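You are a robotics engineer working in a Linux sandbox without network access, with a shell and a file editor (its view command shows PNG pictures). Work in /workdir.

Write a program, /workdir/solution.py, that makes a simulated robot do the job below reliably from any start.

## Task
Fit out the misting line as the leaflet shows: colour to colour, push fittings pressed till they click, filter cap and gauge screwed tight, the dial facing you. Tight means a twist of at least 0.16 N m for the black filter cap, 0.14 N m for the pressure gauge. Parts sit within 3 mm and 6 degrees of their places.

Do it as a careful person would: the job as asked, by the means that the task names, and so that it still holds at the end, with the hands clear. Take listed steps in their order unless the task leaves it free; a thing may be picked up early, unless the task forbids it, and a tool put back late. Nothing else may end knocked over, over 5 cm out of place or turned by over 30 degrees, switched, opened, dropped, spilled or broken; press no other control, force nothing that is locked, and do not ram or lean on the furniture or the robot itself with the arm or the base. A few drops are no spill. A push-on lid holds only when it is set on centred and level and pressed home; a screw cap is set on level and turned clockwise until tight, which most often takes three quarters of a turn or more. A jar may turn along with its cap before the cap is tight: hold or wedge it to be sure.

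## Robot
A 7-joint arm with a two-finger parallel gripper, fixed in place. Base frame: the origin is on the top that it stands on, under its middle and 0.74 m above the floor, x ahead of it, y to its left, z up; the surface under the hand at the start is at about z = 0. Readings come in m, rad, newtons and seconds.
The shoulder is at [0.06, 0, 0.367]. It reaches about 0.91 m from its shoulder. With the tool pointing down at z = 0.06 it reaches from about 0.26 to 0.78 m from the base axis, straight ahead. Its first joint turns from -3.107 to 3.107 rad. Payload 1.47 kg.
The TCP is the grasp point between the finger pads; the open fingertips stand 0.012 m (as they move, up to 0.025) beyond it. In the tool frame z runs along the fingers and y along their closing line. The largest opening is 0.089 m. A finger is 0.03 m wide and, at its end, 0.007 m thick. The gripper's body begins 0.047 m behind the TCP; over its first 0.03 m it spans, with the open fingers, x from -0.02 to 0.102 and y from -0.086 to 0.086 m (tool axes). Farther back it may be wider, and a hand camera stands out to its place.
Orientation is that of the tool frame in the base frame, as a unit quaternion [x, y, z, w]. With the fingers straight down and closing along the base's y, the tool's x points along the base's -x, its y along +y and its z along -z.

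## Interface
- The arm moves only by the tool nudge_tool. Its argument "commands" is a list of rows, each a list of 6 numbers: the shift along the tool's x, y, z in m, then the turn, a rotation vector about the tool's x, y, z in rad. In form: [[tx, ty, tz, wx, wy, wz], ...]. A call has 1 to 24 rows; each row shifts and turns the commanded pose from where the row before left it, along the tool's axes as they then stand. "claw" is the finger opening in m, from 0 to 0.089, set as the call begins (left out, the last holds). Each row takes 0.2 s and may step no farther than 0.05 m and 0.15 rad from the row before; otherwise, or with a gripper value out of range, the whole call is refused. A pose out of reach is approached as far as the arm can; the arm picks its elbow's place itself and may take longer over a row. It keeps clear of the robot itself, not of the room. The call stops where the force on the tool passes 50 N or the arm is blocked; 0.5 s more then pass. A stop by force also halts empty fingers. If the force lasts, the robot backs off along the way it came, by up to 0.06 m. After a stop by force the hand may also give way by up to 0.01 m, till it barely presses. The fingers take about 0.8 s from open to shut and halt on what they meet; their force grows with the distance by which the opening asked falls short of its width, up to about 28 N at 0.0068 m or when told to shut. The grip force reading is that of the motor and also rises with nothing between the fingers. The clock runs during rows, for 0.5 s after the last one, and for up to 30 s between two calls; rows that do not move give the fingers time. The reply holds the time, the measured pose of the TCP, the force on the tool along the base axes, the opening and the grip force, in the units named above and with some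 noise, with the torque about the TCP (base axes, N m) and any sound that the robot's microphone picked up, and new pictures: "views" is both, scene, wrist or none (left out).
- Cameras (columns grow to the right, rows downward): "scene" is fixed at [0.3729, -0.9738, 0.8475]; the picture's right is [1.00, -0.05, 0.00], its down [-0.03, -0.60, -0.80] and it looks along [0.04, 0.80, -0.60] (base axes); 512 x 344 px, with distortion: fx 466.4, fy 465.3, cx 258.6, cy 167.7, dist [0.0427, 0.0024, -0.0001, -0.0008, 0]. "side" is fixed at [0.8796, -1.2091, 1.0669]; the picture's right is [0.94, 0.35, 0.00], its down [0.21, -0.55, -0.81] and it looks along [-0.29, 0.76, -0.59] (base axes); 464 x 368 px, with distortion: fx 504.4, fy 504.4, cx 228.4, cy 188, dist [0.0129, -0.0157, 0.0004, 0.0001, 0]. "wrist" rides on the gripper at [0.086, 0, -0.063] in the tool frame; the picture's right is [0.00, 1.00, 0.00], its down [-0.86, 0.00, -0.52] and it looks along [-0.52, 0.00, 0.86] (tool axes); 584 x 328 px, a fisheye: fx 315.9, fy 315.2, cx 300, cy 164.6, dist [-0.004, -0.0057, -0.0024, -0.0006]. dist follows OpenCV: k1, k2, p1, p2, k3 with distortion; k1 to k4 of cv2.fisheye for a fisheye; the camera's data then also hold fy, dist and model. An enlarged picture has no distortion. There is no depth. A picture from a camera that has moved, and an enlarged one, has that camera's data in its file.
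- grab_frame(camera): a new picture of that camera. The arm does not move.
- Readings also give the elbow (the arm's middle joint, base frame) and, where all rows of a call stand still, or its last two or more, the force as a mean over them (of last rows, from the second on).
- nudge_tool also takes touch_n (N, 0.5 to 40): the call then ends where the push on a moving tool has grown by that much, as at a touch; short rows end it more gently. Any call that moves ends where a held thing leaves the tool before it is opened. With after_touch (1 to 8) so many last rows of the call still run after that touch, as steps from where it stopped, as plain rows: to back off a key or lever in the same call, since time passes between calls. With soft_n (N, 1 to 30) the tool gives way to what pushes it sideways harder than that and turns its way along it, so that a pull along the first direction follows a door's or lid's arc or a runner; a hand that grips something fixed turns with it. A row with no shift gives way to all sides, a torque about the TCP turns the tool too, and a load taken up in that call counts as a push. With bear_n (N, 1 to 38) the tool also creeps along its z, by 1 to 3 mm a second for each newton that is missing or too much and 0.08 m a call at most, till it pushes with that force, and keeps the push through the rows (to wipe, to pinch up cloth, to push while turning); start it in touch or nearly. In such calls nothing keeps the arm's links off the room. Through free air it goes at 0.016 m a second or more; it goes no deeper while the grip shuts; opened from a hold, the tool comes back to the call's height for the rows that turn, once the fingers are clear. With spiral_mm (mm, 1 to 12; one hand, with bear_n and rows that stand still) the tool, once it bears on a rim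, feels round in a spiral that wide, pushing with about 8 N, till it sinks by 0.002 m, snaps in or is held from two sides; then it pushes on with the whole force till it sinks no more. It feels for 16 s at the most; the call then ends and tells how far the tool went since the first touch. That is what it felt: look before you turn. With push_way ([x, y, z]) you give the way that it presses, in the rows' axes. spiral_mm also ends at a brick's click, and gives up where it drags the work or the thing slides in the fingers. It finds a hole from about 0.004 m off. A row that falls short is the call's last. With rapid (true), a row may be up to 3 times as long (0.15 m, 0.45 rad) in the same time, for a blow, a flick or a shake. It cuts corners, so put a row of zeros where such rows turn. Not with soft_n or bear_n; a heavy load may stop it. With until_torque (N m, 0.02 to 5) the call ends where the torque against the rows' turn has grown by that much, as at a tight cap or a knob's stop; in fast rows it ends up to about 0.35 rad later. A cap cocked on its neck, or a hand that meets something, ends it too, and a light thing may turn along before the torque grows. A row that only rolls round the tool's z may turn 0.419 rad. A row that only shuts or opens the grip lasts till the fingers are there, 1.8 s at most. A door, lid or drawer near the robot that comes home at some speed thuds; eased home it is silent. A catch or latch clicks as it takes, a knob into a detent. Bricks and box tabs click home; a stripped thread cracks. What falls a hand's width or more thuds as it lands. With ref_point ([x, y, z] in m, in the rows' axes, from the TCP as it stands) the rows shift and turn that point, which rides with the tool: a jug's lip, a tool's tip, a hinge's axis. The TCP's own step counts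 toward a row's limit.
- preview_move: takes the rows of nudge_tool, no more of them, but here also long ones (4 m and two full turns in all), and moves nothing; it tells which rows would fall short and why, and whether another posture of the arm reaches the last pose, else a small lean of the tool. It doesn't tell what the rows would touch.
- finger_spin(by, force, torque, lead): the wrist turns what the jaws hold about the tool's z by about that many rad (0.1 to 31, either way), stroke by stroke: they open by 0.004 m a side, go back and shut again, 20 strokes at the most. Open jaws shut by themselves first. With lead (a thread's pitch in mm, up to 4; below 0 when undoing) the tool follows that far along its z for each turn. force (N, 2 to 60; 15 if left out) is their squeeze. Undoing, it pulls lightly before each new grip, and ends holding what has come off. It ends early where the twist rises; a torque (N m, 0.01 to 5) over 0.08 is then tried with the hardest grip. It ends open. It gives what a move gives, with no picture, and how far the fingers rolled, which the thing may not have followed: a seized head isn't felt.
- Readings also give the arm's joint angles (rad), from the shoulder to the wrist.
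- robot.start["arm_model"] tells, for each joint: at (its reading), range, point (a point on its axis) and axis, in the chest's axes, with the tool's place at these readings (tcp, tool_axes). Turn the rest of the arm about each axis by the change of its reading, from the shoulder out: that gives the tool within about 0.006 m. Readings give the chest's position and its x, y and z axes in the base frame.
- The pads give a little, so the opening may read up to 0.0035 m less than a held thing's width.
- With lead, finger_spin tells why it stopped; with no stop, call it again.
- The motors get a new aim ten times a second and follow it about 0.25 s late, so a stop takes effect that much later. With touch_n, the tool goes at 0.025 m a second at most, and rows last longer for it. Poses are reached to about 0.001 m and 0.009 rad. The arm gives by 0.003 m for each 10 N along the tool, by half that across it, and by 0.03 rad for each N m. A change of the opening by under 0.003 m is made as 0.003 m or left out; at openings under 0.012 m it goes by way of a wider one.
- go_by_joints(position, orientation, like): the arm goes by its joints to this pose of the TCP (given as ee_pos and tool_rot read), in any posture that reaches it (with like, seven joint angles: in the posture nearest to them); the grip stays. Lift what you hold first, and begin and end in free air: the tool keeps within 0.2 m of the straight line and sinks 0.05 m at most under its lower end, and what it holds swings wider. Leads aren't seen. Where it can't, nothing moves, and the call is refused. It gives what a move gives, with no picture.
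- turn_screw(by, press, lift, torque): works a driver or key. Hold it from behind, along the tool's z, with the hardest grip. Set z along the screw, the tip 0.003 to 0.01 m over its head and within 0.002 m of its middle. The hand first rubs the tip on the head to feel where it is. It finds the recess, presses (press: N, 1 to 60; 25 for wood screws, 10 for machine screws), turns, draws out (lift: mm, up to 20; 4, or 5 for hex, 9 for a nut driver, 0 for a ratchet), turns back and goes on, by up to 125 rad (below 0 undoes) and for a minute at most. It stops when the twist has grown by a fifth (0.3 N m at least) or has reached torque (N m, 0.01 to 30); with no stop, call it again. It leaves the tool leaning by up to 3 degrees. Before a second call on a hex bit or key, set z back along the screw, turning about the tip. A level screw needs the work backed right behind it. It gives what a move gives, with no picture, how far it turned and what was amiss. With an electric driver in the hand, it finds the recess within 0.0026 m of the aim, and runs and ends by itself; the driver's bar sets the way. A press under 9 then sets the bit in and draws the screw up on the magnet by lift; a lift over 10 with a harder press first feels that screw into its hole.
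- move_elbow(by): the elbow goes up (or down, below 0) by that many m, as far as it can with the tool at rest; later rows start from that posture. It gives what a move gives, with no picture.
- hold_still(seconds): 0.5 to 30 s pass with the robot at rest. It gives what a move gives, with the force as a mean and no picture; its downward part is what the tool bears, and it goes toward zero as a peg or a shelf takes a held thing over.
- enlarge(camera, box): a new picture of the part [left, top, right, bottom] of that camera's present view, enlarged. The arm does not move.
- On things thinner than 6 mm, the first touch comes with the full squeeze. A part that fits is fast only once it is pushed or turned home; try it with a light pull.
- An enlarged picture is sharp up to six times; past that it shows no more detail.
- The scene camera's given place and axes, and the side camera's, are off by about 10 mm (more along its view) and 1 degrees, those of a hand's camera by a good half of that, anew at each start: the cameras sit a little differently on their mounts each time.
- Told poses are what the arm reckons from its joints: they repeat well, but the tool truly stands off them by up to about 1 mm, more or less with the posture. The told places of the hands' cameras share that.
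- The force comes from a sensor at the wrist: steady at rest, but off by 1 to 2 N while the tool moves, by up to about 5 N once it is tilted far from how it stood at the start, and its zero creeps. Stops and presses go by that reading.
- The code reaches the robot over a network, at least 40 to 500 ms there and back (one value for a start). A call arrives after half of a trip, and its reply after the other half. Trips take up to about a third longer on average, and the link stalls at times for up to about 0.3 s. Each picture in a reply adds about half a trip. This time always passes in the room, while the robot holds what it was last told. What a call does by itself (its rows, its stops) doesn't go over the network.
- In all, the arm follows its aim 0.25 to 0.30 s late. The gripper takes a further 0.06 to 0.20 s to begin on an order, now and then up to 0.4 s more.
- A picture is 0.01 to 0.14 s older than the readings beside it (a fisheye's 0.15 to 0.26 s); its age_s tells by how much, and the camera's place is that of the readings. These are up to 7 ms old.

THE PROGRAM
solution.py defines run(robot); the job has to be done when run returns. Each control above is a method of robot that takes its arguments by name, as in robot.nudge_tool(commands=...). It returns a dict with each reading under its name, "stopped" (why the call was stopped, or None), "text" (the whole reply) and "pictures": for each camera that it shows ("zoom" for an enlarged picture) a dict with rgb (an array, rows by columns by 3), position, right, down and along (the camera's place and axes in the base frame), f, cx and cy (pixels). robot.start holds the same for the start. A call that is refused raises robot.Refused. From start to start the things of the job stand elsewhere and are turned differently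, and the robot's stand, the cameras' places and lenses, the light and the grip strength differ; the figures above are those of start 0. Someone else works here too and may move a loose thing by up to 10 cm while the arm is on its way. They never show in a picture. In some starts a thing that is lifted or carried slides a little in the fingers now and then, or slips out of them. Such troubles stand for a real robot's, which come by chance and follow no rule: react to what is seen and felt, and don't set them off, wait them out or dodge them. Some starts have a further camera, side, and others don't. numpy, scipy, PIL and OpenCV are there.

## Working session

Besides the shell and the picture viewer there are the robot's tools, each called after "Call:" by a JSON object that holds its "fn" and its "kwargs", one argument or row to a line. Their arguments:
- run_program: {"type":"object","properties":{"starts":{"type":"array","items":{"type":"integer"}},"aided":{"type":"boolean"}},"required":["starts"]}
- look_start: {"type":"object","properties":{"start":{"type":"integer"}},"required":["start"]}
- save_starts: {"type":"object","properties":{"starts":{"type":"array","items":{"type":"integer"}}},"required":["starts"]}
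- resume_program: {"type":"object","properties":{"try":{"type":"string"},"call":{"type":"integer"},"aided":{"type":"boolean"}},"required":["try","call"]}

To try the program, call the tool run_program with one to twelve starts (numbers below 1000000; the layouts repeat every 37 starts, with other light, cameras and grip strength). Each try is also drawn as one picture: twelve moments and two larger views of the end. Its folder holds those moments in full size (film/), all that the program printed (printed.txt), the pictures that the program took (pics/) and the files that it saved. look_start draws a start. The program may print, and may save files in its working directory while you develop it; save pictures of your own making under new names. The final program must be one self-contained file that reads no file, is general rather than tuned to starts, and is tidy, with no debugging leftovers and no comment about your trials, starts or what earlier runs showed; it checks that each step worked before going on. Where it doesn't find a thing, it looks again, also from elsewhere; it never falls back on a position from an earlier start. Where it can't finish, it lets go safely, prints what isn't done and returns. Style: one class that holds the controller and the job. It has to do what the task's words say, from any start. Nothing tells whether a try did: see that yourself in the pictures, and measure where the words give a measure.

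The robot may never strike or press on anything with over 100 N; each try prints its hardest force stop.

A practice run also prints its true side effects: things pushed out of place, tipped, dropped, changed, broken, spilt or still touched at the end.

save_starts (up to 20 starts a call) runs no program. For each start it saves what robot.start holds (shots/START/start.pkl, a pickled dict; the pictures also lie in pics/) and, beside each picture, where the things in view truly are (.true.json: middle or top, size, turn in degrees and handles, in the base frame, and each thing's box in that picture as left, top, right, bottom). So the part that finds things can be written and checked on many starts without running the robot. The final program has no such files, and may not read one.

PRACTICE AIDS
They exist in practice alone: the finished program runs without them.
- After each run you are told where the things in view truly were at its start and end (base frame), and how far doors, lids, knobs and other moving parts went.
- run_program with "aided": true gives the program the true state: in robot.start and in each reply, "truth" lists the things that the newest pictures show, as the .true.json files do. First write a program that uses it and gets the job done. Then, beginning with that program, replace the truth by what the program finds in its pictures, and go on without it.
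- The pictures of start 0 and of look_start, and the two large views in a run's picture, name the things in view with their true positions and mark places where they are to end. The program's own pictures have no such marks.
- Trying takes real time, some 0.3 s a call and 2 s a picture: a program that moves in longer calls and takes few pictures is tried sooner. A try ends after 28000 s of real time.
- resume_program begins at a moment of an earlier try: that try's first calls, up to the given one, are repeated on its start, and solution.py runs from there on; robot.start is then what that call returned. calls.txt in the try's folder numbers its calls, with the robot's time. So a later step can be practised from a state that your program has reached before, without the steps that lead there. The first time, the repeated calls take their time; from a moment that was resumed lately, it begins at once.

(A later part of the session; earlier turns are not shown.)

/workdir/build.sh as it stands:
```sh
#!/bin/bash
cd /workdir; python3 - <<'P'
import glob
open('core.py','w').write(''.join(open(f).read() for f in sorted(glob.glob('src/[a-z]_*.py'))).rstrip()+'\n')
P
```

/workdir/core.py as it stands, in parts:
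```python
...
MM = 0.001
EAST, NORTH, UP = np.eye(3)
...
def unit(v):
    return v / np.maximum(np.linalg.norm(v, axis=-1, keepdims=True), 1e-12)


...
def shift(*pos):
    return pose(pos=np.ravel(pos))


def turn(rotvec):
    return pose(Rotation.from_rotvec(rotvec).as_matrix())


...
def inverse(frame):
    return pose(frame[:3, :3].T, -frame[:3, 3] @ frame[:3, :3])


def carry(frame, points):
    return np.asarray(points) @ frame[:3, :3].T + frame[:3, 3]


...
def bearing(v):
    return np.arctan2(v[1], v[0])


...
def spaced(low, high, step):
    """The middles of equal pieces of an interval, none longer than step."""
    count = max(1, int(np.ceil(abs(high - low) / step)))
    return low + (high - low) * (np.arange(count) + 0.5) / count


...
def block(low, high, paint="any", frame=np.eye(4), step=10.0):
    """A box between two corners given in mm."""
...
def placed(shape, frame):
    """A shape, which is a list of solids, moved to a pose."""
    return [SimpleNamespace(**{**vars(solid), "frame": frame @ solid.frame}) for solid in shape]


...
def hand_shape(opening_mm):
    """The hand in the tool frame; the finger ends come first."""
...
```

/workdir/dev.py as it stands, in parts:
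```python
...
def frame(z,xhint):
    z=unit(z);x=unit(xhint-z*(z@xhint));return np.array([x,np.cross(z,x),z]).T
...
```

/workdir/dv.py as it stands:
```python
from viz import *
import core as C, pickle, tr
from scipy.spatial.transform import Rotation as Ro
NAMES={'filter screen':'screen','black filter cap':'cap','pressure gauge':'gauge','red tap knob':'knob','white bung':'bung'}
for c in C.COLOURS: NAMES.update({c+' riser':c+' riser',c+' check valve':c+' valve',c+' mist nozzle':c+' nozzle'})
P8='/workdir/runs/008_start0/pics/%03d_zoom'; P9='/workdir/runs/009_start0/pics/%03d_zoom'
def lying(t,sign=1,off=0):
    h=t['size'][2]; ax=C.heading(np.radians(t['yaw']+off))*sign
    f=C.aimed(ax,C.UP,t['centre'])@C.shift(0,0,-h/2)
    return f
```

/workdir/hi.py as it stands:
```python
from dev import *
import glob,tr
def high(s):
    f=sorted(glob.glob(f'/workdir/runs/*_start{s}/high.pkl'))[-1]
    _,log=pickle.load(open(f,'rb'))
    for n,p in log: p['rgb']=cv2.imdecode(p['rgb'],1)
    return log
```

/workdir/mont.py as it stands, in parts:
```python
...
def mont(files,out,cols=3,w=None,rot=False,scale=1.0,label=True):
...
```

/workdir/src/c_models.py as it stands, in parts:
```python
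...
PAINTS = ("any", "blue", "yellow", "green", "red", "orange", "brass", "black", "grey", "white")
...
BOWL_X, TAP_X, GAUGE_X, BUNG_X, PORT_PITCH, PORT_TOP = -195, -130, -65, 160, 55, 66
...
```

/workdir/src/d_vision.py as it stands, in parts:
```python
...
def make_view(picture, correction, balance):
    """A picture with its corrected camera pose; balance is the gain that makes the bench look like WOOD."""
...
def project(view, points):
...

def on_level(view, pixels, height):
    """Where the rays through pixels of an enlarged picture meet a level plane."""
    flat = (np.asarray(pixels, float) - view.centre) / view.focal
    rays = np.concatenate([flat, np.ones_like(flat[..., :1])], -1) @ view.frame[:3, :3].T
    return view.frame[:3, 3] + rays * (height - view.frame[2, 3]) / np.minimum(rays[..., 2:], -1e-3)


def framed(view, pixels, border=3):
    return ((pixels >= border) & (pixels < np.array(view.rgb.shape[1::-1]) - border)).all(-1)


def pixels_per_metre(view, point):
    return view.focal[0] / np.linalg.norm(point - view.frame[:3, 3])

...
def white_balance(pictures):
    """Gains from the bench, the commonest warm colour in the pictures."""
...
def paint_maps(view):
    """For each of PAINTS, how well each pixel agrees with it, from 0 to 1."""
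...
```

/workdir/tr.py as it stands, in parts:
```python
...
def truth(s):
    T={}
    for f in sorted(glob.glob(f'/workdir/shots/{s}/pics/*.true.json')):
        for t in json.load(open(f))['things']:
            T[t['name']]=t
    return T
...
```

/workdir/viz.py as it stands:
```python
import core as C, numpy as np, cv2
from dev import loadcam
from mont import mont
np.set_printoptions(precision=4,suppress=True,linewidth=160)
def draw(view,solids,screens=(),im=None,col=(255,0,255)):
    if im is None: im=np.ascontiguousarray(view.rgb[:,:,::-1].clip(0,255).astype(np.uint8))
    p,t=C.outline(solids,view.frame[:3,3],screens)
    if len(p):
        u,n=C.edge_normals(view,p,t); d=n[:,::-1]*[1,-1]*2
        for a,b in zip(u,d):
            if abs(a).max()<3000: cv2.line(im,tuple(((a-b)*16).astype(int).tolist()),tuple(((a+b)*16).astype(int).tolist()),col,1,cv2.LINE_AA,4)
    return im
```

View /workdir/v/b.png

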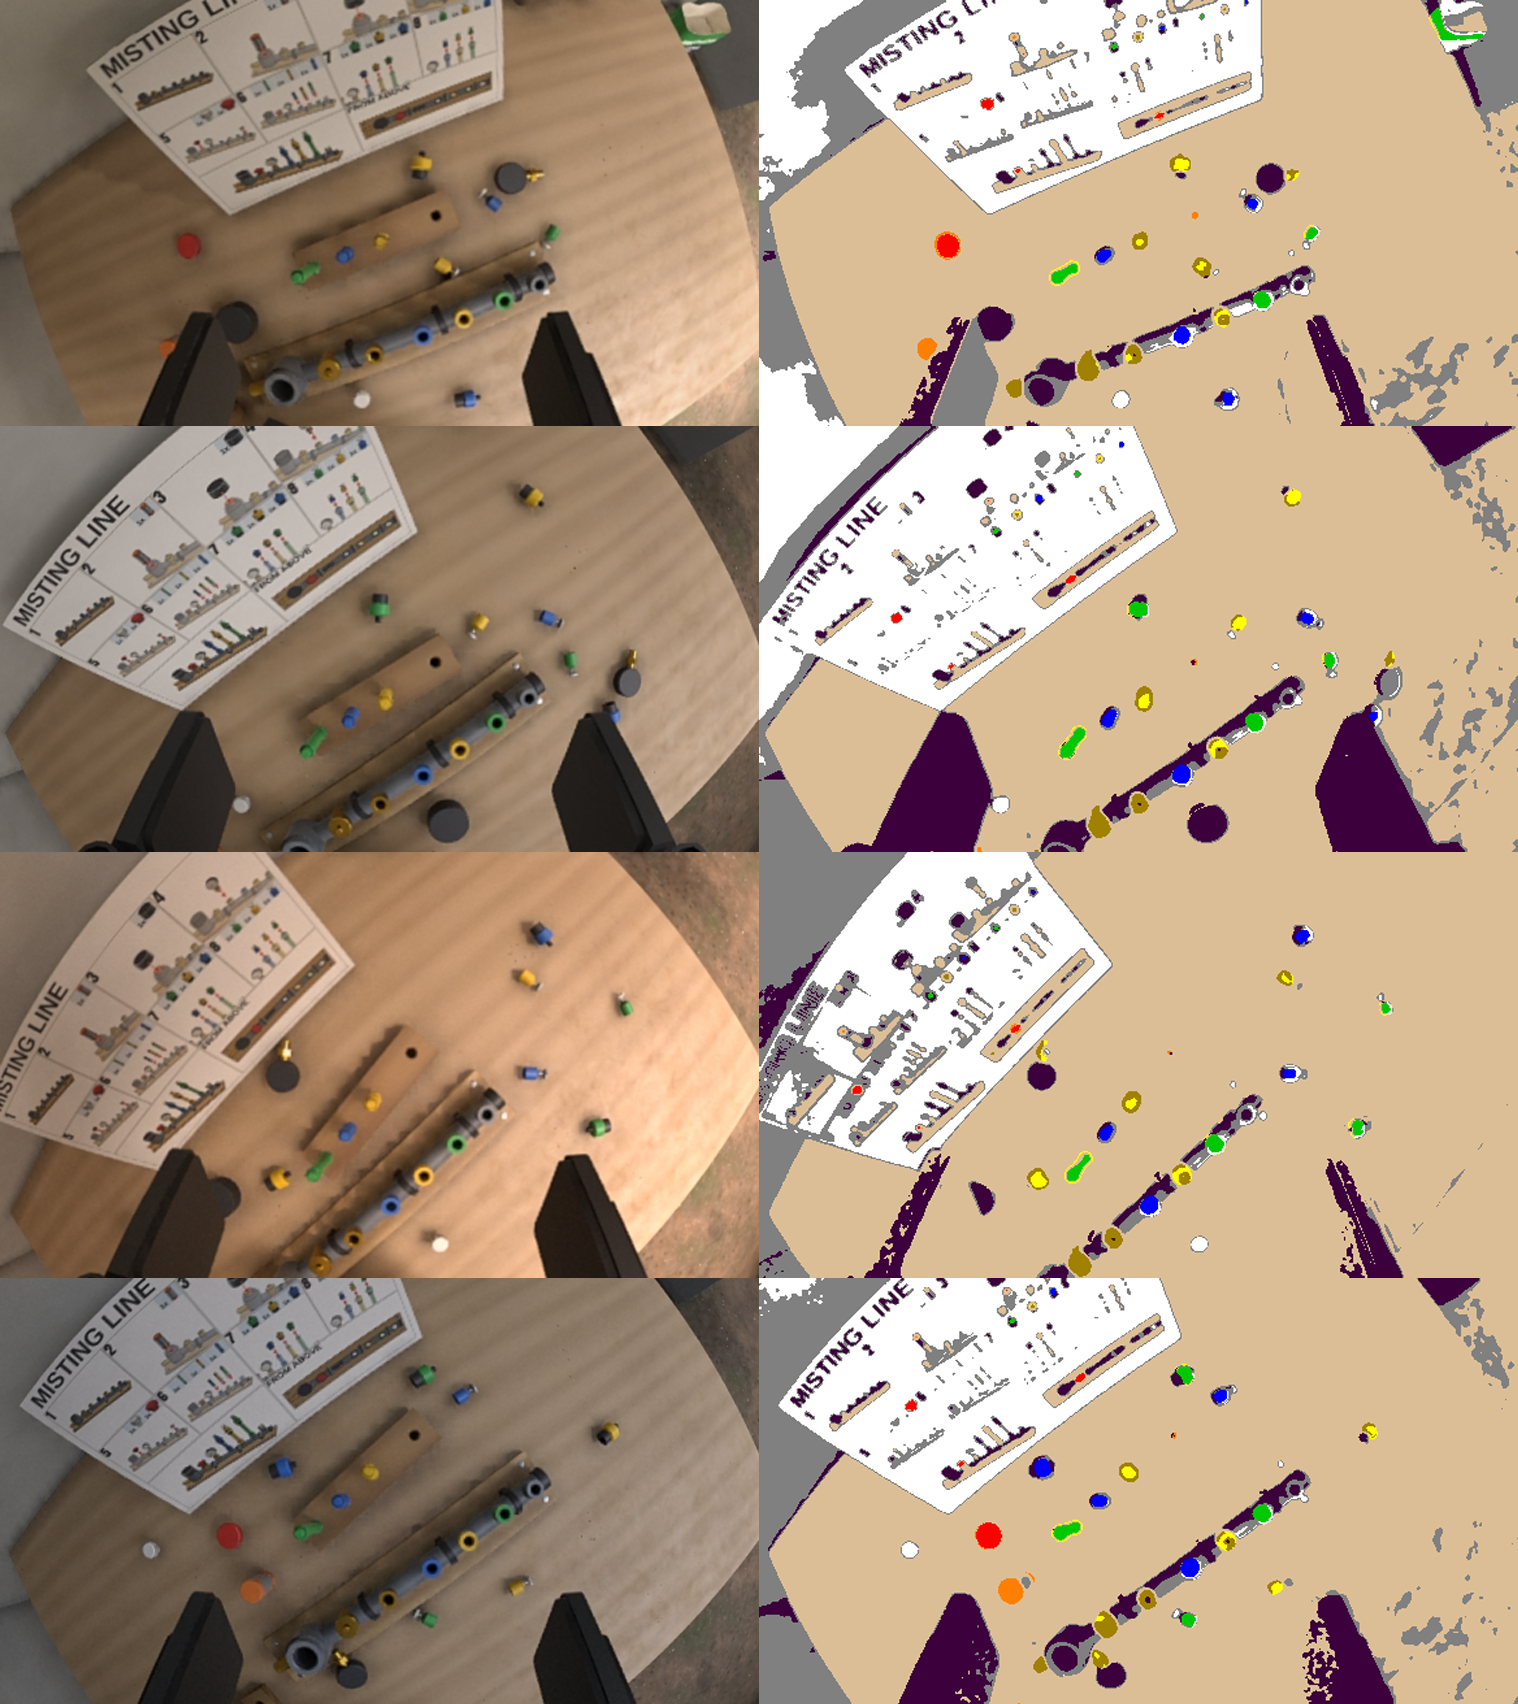

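```bash
cd /workdir && python3 - <<'E'
s=open('src/d_vision.py').read()
a=s.index('def on_level');b=s.index('def framed')
s=s[:a]+'''def on_level(view, pixels, height):
    """Where the rays through pixels meet a level plane."""
    flat = (np.asarray(pixels, float) - view.centre) / view.focal
    if view.fisheye is not None:
        angle = bent = np.linalg.norm(flat, axis=-1, keepdims=True)
        for _ in range(5):
            angle = bent / np.polyval([*view.fisheye[::-1], 1], angle ** 2)
        flat = unit(flat) * np.tan(angle)
    rays = np.concatenate([flat, np.ones_like(flat[..., :1])], -1) @ view.frame[:3, :3].T
    return view.frame[:3, 3] + rays * (height - view.frame[2, 3]) / np.minimum(rays[..., 2:], -1e-3)


'''+s[b:]
s+='''
def covered(view, solids):
    """The mask of the pixels that the solids cover."""
    mask = np.zeros(view.rgb.shape[:2], np.uint8)
    for solid in solids:
        points = carry(solid.frame, solid.edges[:, :3])
        points = points[(points - view.frame[:3, 3]) @ view.frame[:3, 2] > 0.01]
        if len(points) > 2:
            cv2.fillConvexPoly(mask, cv2.convexHull(project(view, points).round().astype(np.int32)), 1)
    return cv2.dilate(mask, np.ones((3, 3), np.uint8)) > 0


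def spots(view, paint, size, known=()):
    """Pixels at the middle of patches of a paint, about size across, that no known solid explains; best first."""
    shown = paint_maps(view)[PAINTS.index(paint)] * ~covered(view, known)
    sigma = 0.3 * size * view.focal[0] / view.frame[2, 3]
    blob = cv2.GaussianBlur(shown, (0, 0), sigma) - cv2.GaussianBlur(shown, (0, 0), 2.5 * sigma)
    window = np.ones((int(3 * sigma) | 1,) * 2, np.uint8)
    rows, columns = np.nonzero((blob == cv2.dilate(blob, window)) & (blob > 0.1))
    pixels = np.c_[columns, rows][np.argsort(-blob[rows, columns])]
    return pixels[np.linalg.norm(on_level(view, pixels, 0)[:, :2], axis=1) < 1]


def agreement(views, frames, points, paints, weights):
    """For each of frames, how well weighted points in that frame show their paints in the views."""
    world = np.einsum("nij,pj->npi", frames[:, :3, :3], points) + frames[:, None, :3, 3]
    shown, seen = 0, 0
    for view in views:
        at = project(view, world).round().astype(int)
        inside = framed(view, at, 0)
        at = at * inside[..., None]
        inside &= ~view.cache["hand"][at[..., 1], at[..., 0]]
        shown, seen = shown + paint_maps(view)[paints, at[..., 1], at[..., 0]] * inside, seen + inside
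    return (shown / np.maximum(seen, 1)) @ weights


def level_pose(x, y, angle):
    return shift(x, y, 0) @ turn(angle * UP)


def find_line(views):
    """The line's rough pose, from a blue and a green spot with the rest of the line about them, or None."""
    frames = []
    for view in views:
        blue, green = (on_level(view, spots(view, c, 0.02)[:12], PORT_TOP * MM) for c in ("blue", "green"))
        frames += [level_pose(*b[:2], bearing(g - b) + swing) for b in blue for g in green
                   if abs(np.linalg.norm(g - b) - 2 * PORT_PITCH * MM) < 0.012 for swing in (-0.03, 0, 0.03)]
    if not frames:
        return None
    marks = [(x + dx, dy, z, paint) for x, z, paint in (
        (0, PORT_TOP, "blue"), (PORT_PITCH, PORT_TOP, "yellow"), (2 * PORT_PITCH, PORT_TOP, "green"),
        (BUNG_X, PORT_TOP, "grey"), (GAUGE_X, PORT_TOP, "brass"), (TAP_X, 58, "brass"), (BOWL_X + 15, 70, "grey"),
        (-32, 45, "grey"), (82, 45, "grey")) for dx, dy in ((8, 0), (-8, 0), (0, 8), (0, -8))]
    points, paints = np.array([m[:3] for m in marks]) * MM, np.array([PAINTS.index(m[3]) for m in marks])
    scores = np.max([agreement([view], np.array(frames), points, paints, np.full(len(marks), 1 / len(marks)))
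                     for view in views], axis=0)
    return frames[scores.argmax()] if scores.max() > 0.45 else None


def find_leaflet(views, line):
    """The pose of the leaflet behind the line, from its white margin."""
    across, up = spaced(-0.2, 0.2, 0.02), spaced(0.01, 0.14, 0.02)
    points = np.vstack([[(x, 0, inset) for x in across] + [(s * (0.21 - inset), 0, z) for z in up for s in (1, -1)]
                        for inset in (0.006, -0.006)])
    weights = np.repeat([1, -1], len(points) // 2) / len(points) * 2
    points, best = carry(SHEET, points), line @ shift(0, 0.25, 0)
    for pitch, count in ((0.008, 22), (0.002, 5)):
        steps = np.arange(-count, count + 1) * pitch
        frames = np.array([best @ level_pose(x, y, 5 * angle) for x in steps for y in steps
                           for angle in steps[count - 4:count + 5]])
        scores = agreement(views, frames, points, PAINTS.index("white"), weights)
        best = frames[scores.argmax()]
    return best, scores.max()

'''
open('src/d_vision.py','w').write(s)
s=open('src/c_models.py').read().rstrip()+'''

# The leaflet's frame: origin at the middle of its foot, y towards its back.
SHEET = turn(-0.47 * EAST)
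LEAFLET = [block((-212, -2, 0), (212, 40, 299), frame=SHEET, step=20), block((-212, 40, 0), (212, 195, 70), step=50)]
HOLDER = [block((-70, -28, 0), (150, 28, 22))]


'''
open('src/c_models.py','w').write(s)
E
./build.sh; cat > t10.py <<'E'
from dv import *
from hi import high
import time
ims=[]
for s in range(12):
    H=high(s);W=[p for n,p in H if n=='wide'];bal=C.white_balance(W)
    V=[C.make_view(w,np.eye(4),bal) for w in W]
    for v in V: v.cache['hand']=C.covered(v,C.placed(C.hand_shape(89)[:-2],v.told@C.inverse(C.MOUNT)))
    t0=time.time();L=C.find_line(V);t1=time.time();F,sc=C.find_leaflet(V,L);T=tr.truth(s);t=T['misting leaflet']
    TF=C.level_pose(*t['centre'][:2],np.radians(t['yaw']))
    rel=lambda A,B:np.r_[(C.inverse(A)@B)[:2,3]*1000,np.degrees(C.bearing((C.inverse(A)@B)[:3,0]))].round(1)
    h=T['riser holder'];b=T.get('bung holder')
    print(s,rel(np.eye(4),L),'leaf',rel(L,TF),'fit',rel(TF,F),round(sc,2),'holder',rel(L,C.level_pose(*h['centre'][:2],np.radians(h['yaw']))),b and rel(L,C.level_pose(*b['centre'][:2],np.radians(b['yaw']))),b and rel(TF,C.level_pose(*b['centre'][:2],np.radians(b['yaw']))),round(t1-t0,1),round(time.time()-t1,1))
    im=draw(V[1],C.placed(C.LINE,L)+C.placed(C.LEAFLET,F)); im[V[1].cache['hand']]//=2; ims.append(im)
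mont(ims[:6],'v/a.png',3)
E
python3 t10.py
```

```text
0 [397.1   8.7 -46.8] leaf [-44.7 336.9   1.8] fit [ -2.3 -94.7   0.5] 0.63 holder [-16.7 119.9   3.8] None None 0.1 0.9
1 [329.3  72.5 -46.2] leaf [ 12.3 338.5   1.2] fit [ -4.2 -98.7   0.5] 0.78 holder [-14.5 128.6   1.2] None None 0.1 0.8
2 [ 240.6 -188.2  -92.2] leaf [-51.1 339.7   2.2] fit [  3.7 -88.1  -0.5] 0.88 holder [-1.9 98.4 -1.8] None None 0.1 0.8
3 [ 298.8 -176.   -91.4] leaf [-34.2 332.4   1.4] fit [ -9.8 -80.3  -0.3] 0.57 holder [-0.2 89.2  7.4] None None 0.1 0.8Traceback (most recent call last):
  File "/workdir/t10.py", line 9, in <module>
    t0=time.time();L=C.find_line(V);t1=time.time();F,sc=C.find_leaflet(V,L);T=tr.truth(s);t=T['misting leaflet']
                                                                                            ~^^^^^^^^^^^^^^^^^^^
KeyError: 'misting leaflet'
```

View /workdir/v/a.png

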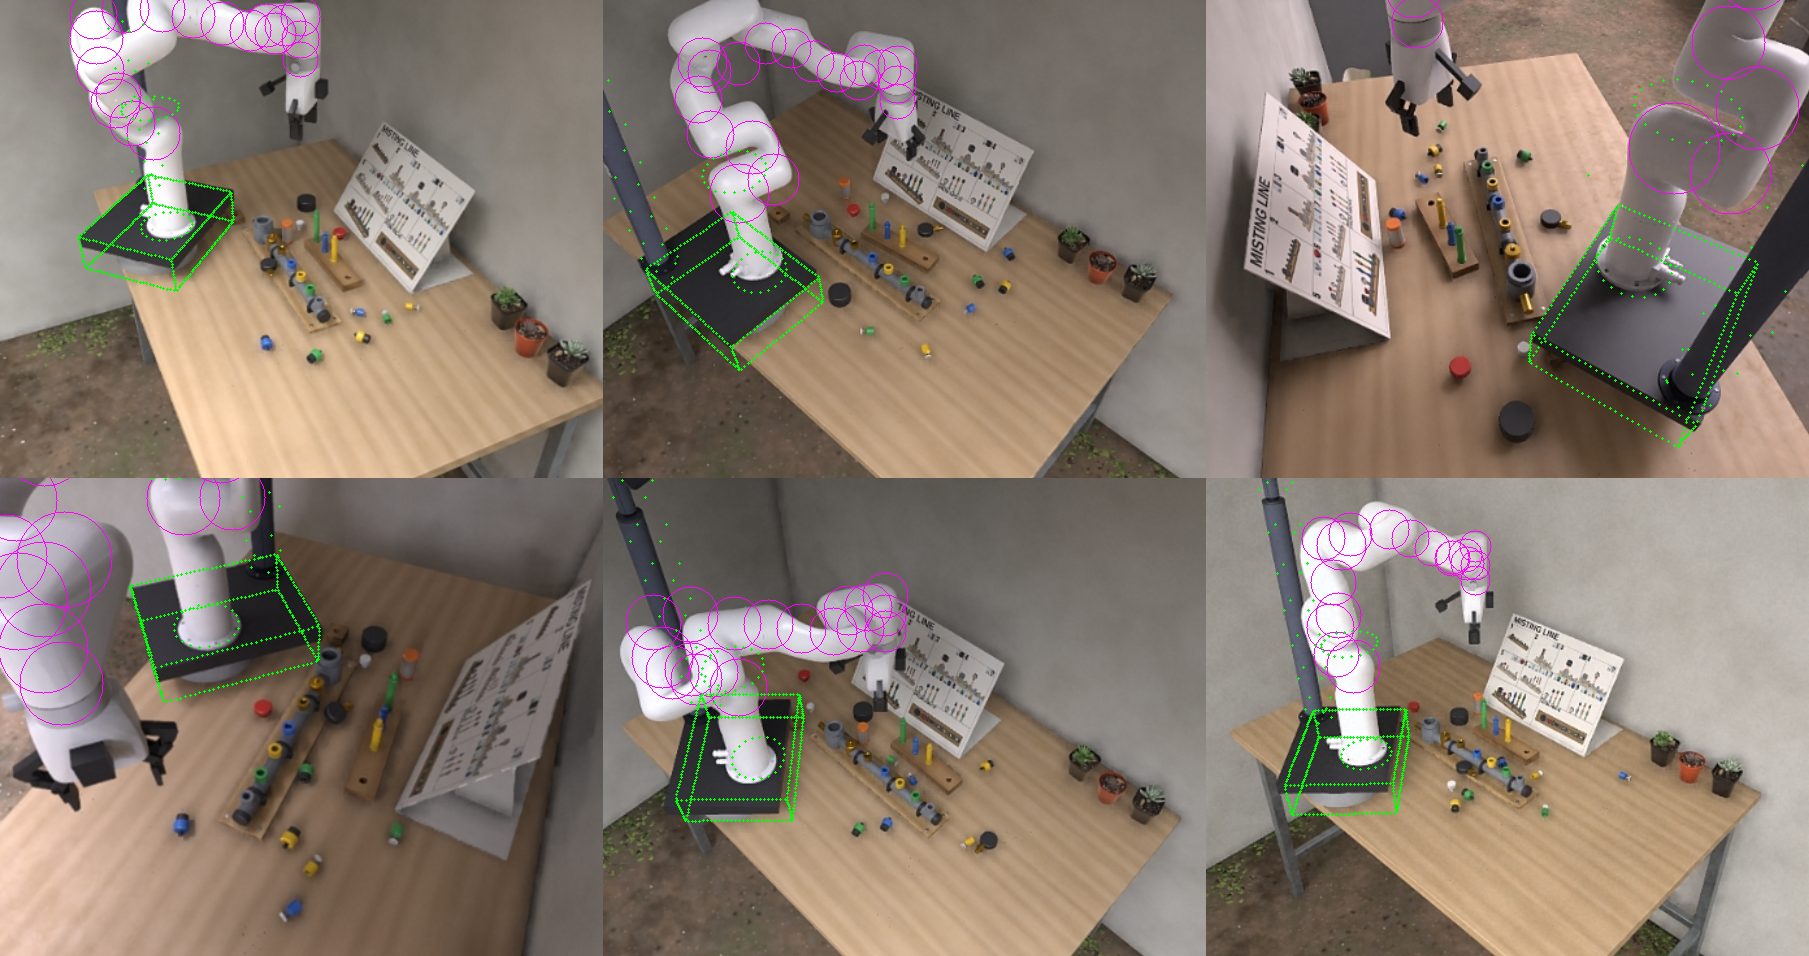

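```bash
cd /workdir && cat > t10.py <<'E'
from dv import *
from hi import high
import time,glob,json
ims=[]
for s in range(12):
    H=high(s);W=[p for n,p in H if n=='wide'];bal=C.white_balance(W)
    V=[C.make_view(w,np.eye(4),bal) for w in W]
    for v in V: v.cache['hand']=C.covered(v,C.placed(C.hand_shape(89)[:-2],v.told@C.inverse(C.MOUNT)))
    L=C.find_line(V);F,sc=C.find_leaflet(V,L);T=tr.truth(s)
    for f in glob.glob(f'runs/010_start{s}/**/*.true.json',recursive=True):
        for t in json.load(open(f))['things']: T.setdefault(t['name'],t)
    tp=lambda n:C.level_pose(*T[n]['centre'][:2],np.radians(T[n]['yaw'])) if n in T else None
    rel=lambda A,B:None if A is None or B is None else np.r_[(C.inverse(A)@B)[:2,3]*1000,np.degrees(C.bearing((C.inverse(A)@B)[:3,0]))].round(0)
    TF=tp('misting leaflet')
    print(s,rel(np.eye(4),L),'leaf',rel(L,F),'fit',rel(TF,F),round(sc,2),'holder',rel(L,tp('riser holder')),rel(L,tp('bung holder')),rel(F,tp('bung holder')))
    im=draw(V[1],C.placed(C.LINE,L)+C.placed(C.LEAFLET,F)); im[V[1].cache['hand']]//=2; ims.append(im)
mont(ims[:6],'v/a.png',3)
for s in range(37):
    T=tr.truth(s)
    if 'bung holder' in T and 'misting leaflet' in T: print(s,rel(tp('misting leaflet'),tp('bung holder')),end=';')
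E
python3 t10.py
```

```text
0 [397.   9. -47.] leaf [-44. 242.   2.] fit [ -2. -95.   1.] 0.63 holder [-17. 120.   4.] None None
1 [329.  72. -46.] leaf [ 10. 240.   2.] fit [ -4. -99.   1.] 0.78 holder [-15. 129.   1.] None None
2 [ 241. -188.  -92.] leaf [-44. 252.   2.] fit [  4. -88.  -0.] 0.88 holder [-2. 98. -2.] None None
3 [ 299. -176.  -91.] leaf [-42. 252.   1.] fit [-10. -80.  -0.] 0.57 holder [-0. 89.  7.] None None
4 [405. -66. -47.] leaf [-40. 254.   2.] fit None 0.84 holder None None None
5 [ 238. -176.  -90.] leaf [-28. 250.   1.] fit [  0. -94.   0.] 0.47 holder [ 68. 101.   6.] None None
6 [392.   2. -46.] leaf [ 18. 196.  -1.] fit [  -2. -104.   -1.] 0.52 holder [ 68. 124.  12.] None None
7 [391.  -1. -45.] leaf [-28. 254.  -1.] fit None 0.97 holder [  3. 143.   7.] None None
8 [396.   9. -44.] leaf [-22. 248.  -3.] fit None 0.58 holder [  9. 136.  -3.] None None
9 [332.  62. -45.] leaf [-160.  242.   -4.] fit None 0.42 holder None None None
10 [327.  73. -44.] leaf [-48. 256.  -0.] fit [ -3. -97.   1.] 0.71 holder None [-331.  -30.   -1.] [-283. -286.   -1.]
11 [400. -76. -47.] leaf [-56. 248.   1.] fit None 0.77 holder [-68. 119.  -9.] None None
10 [-280. -387.    0.];21 [-375. -353.   -2.];31 [-275. -361.    1.];
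```

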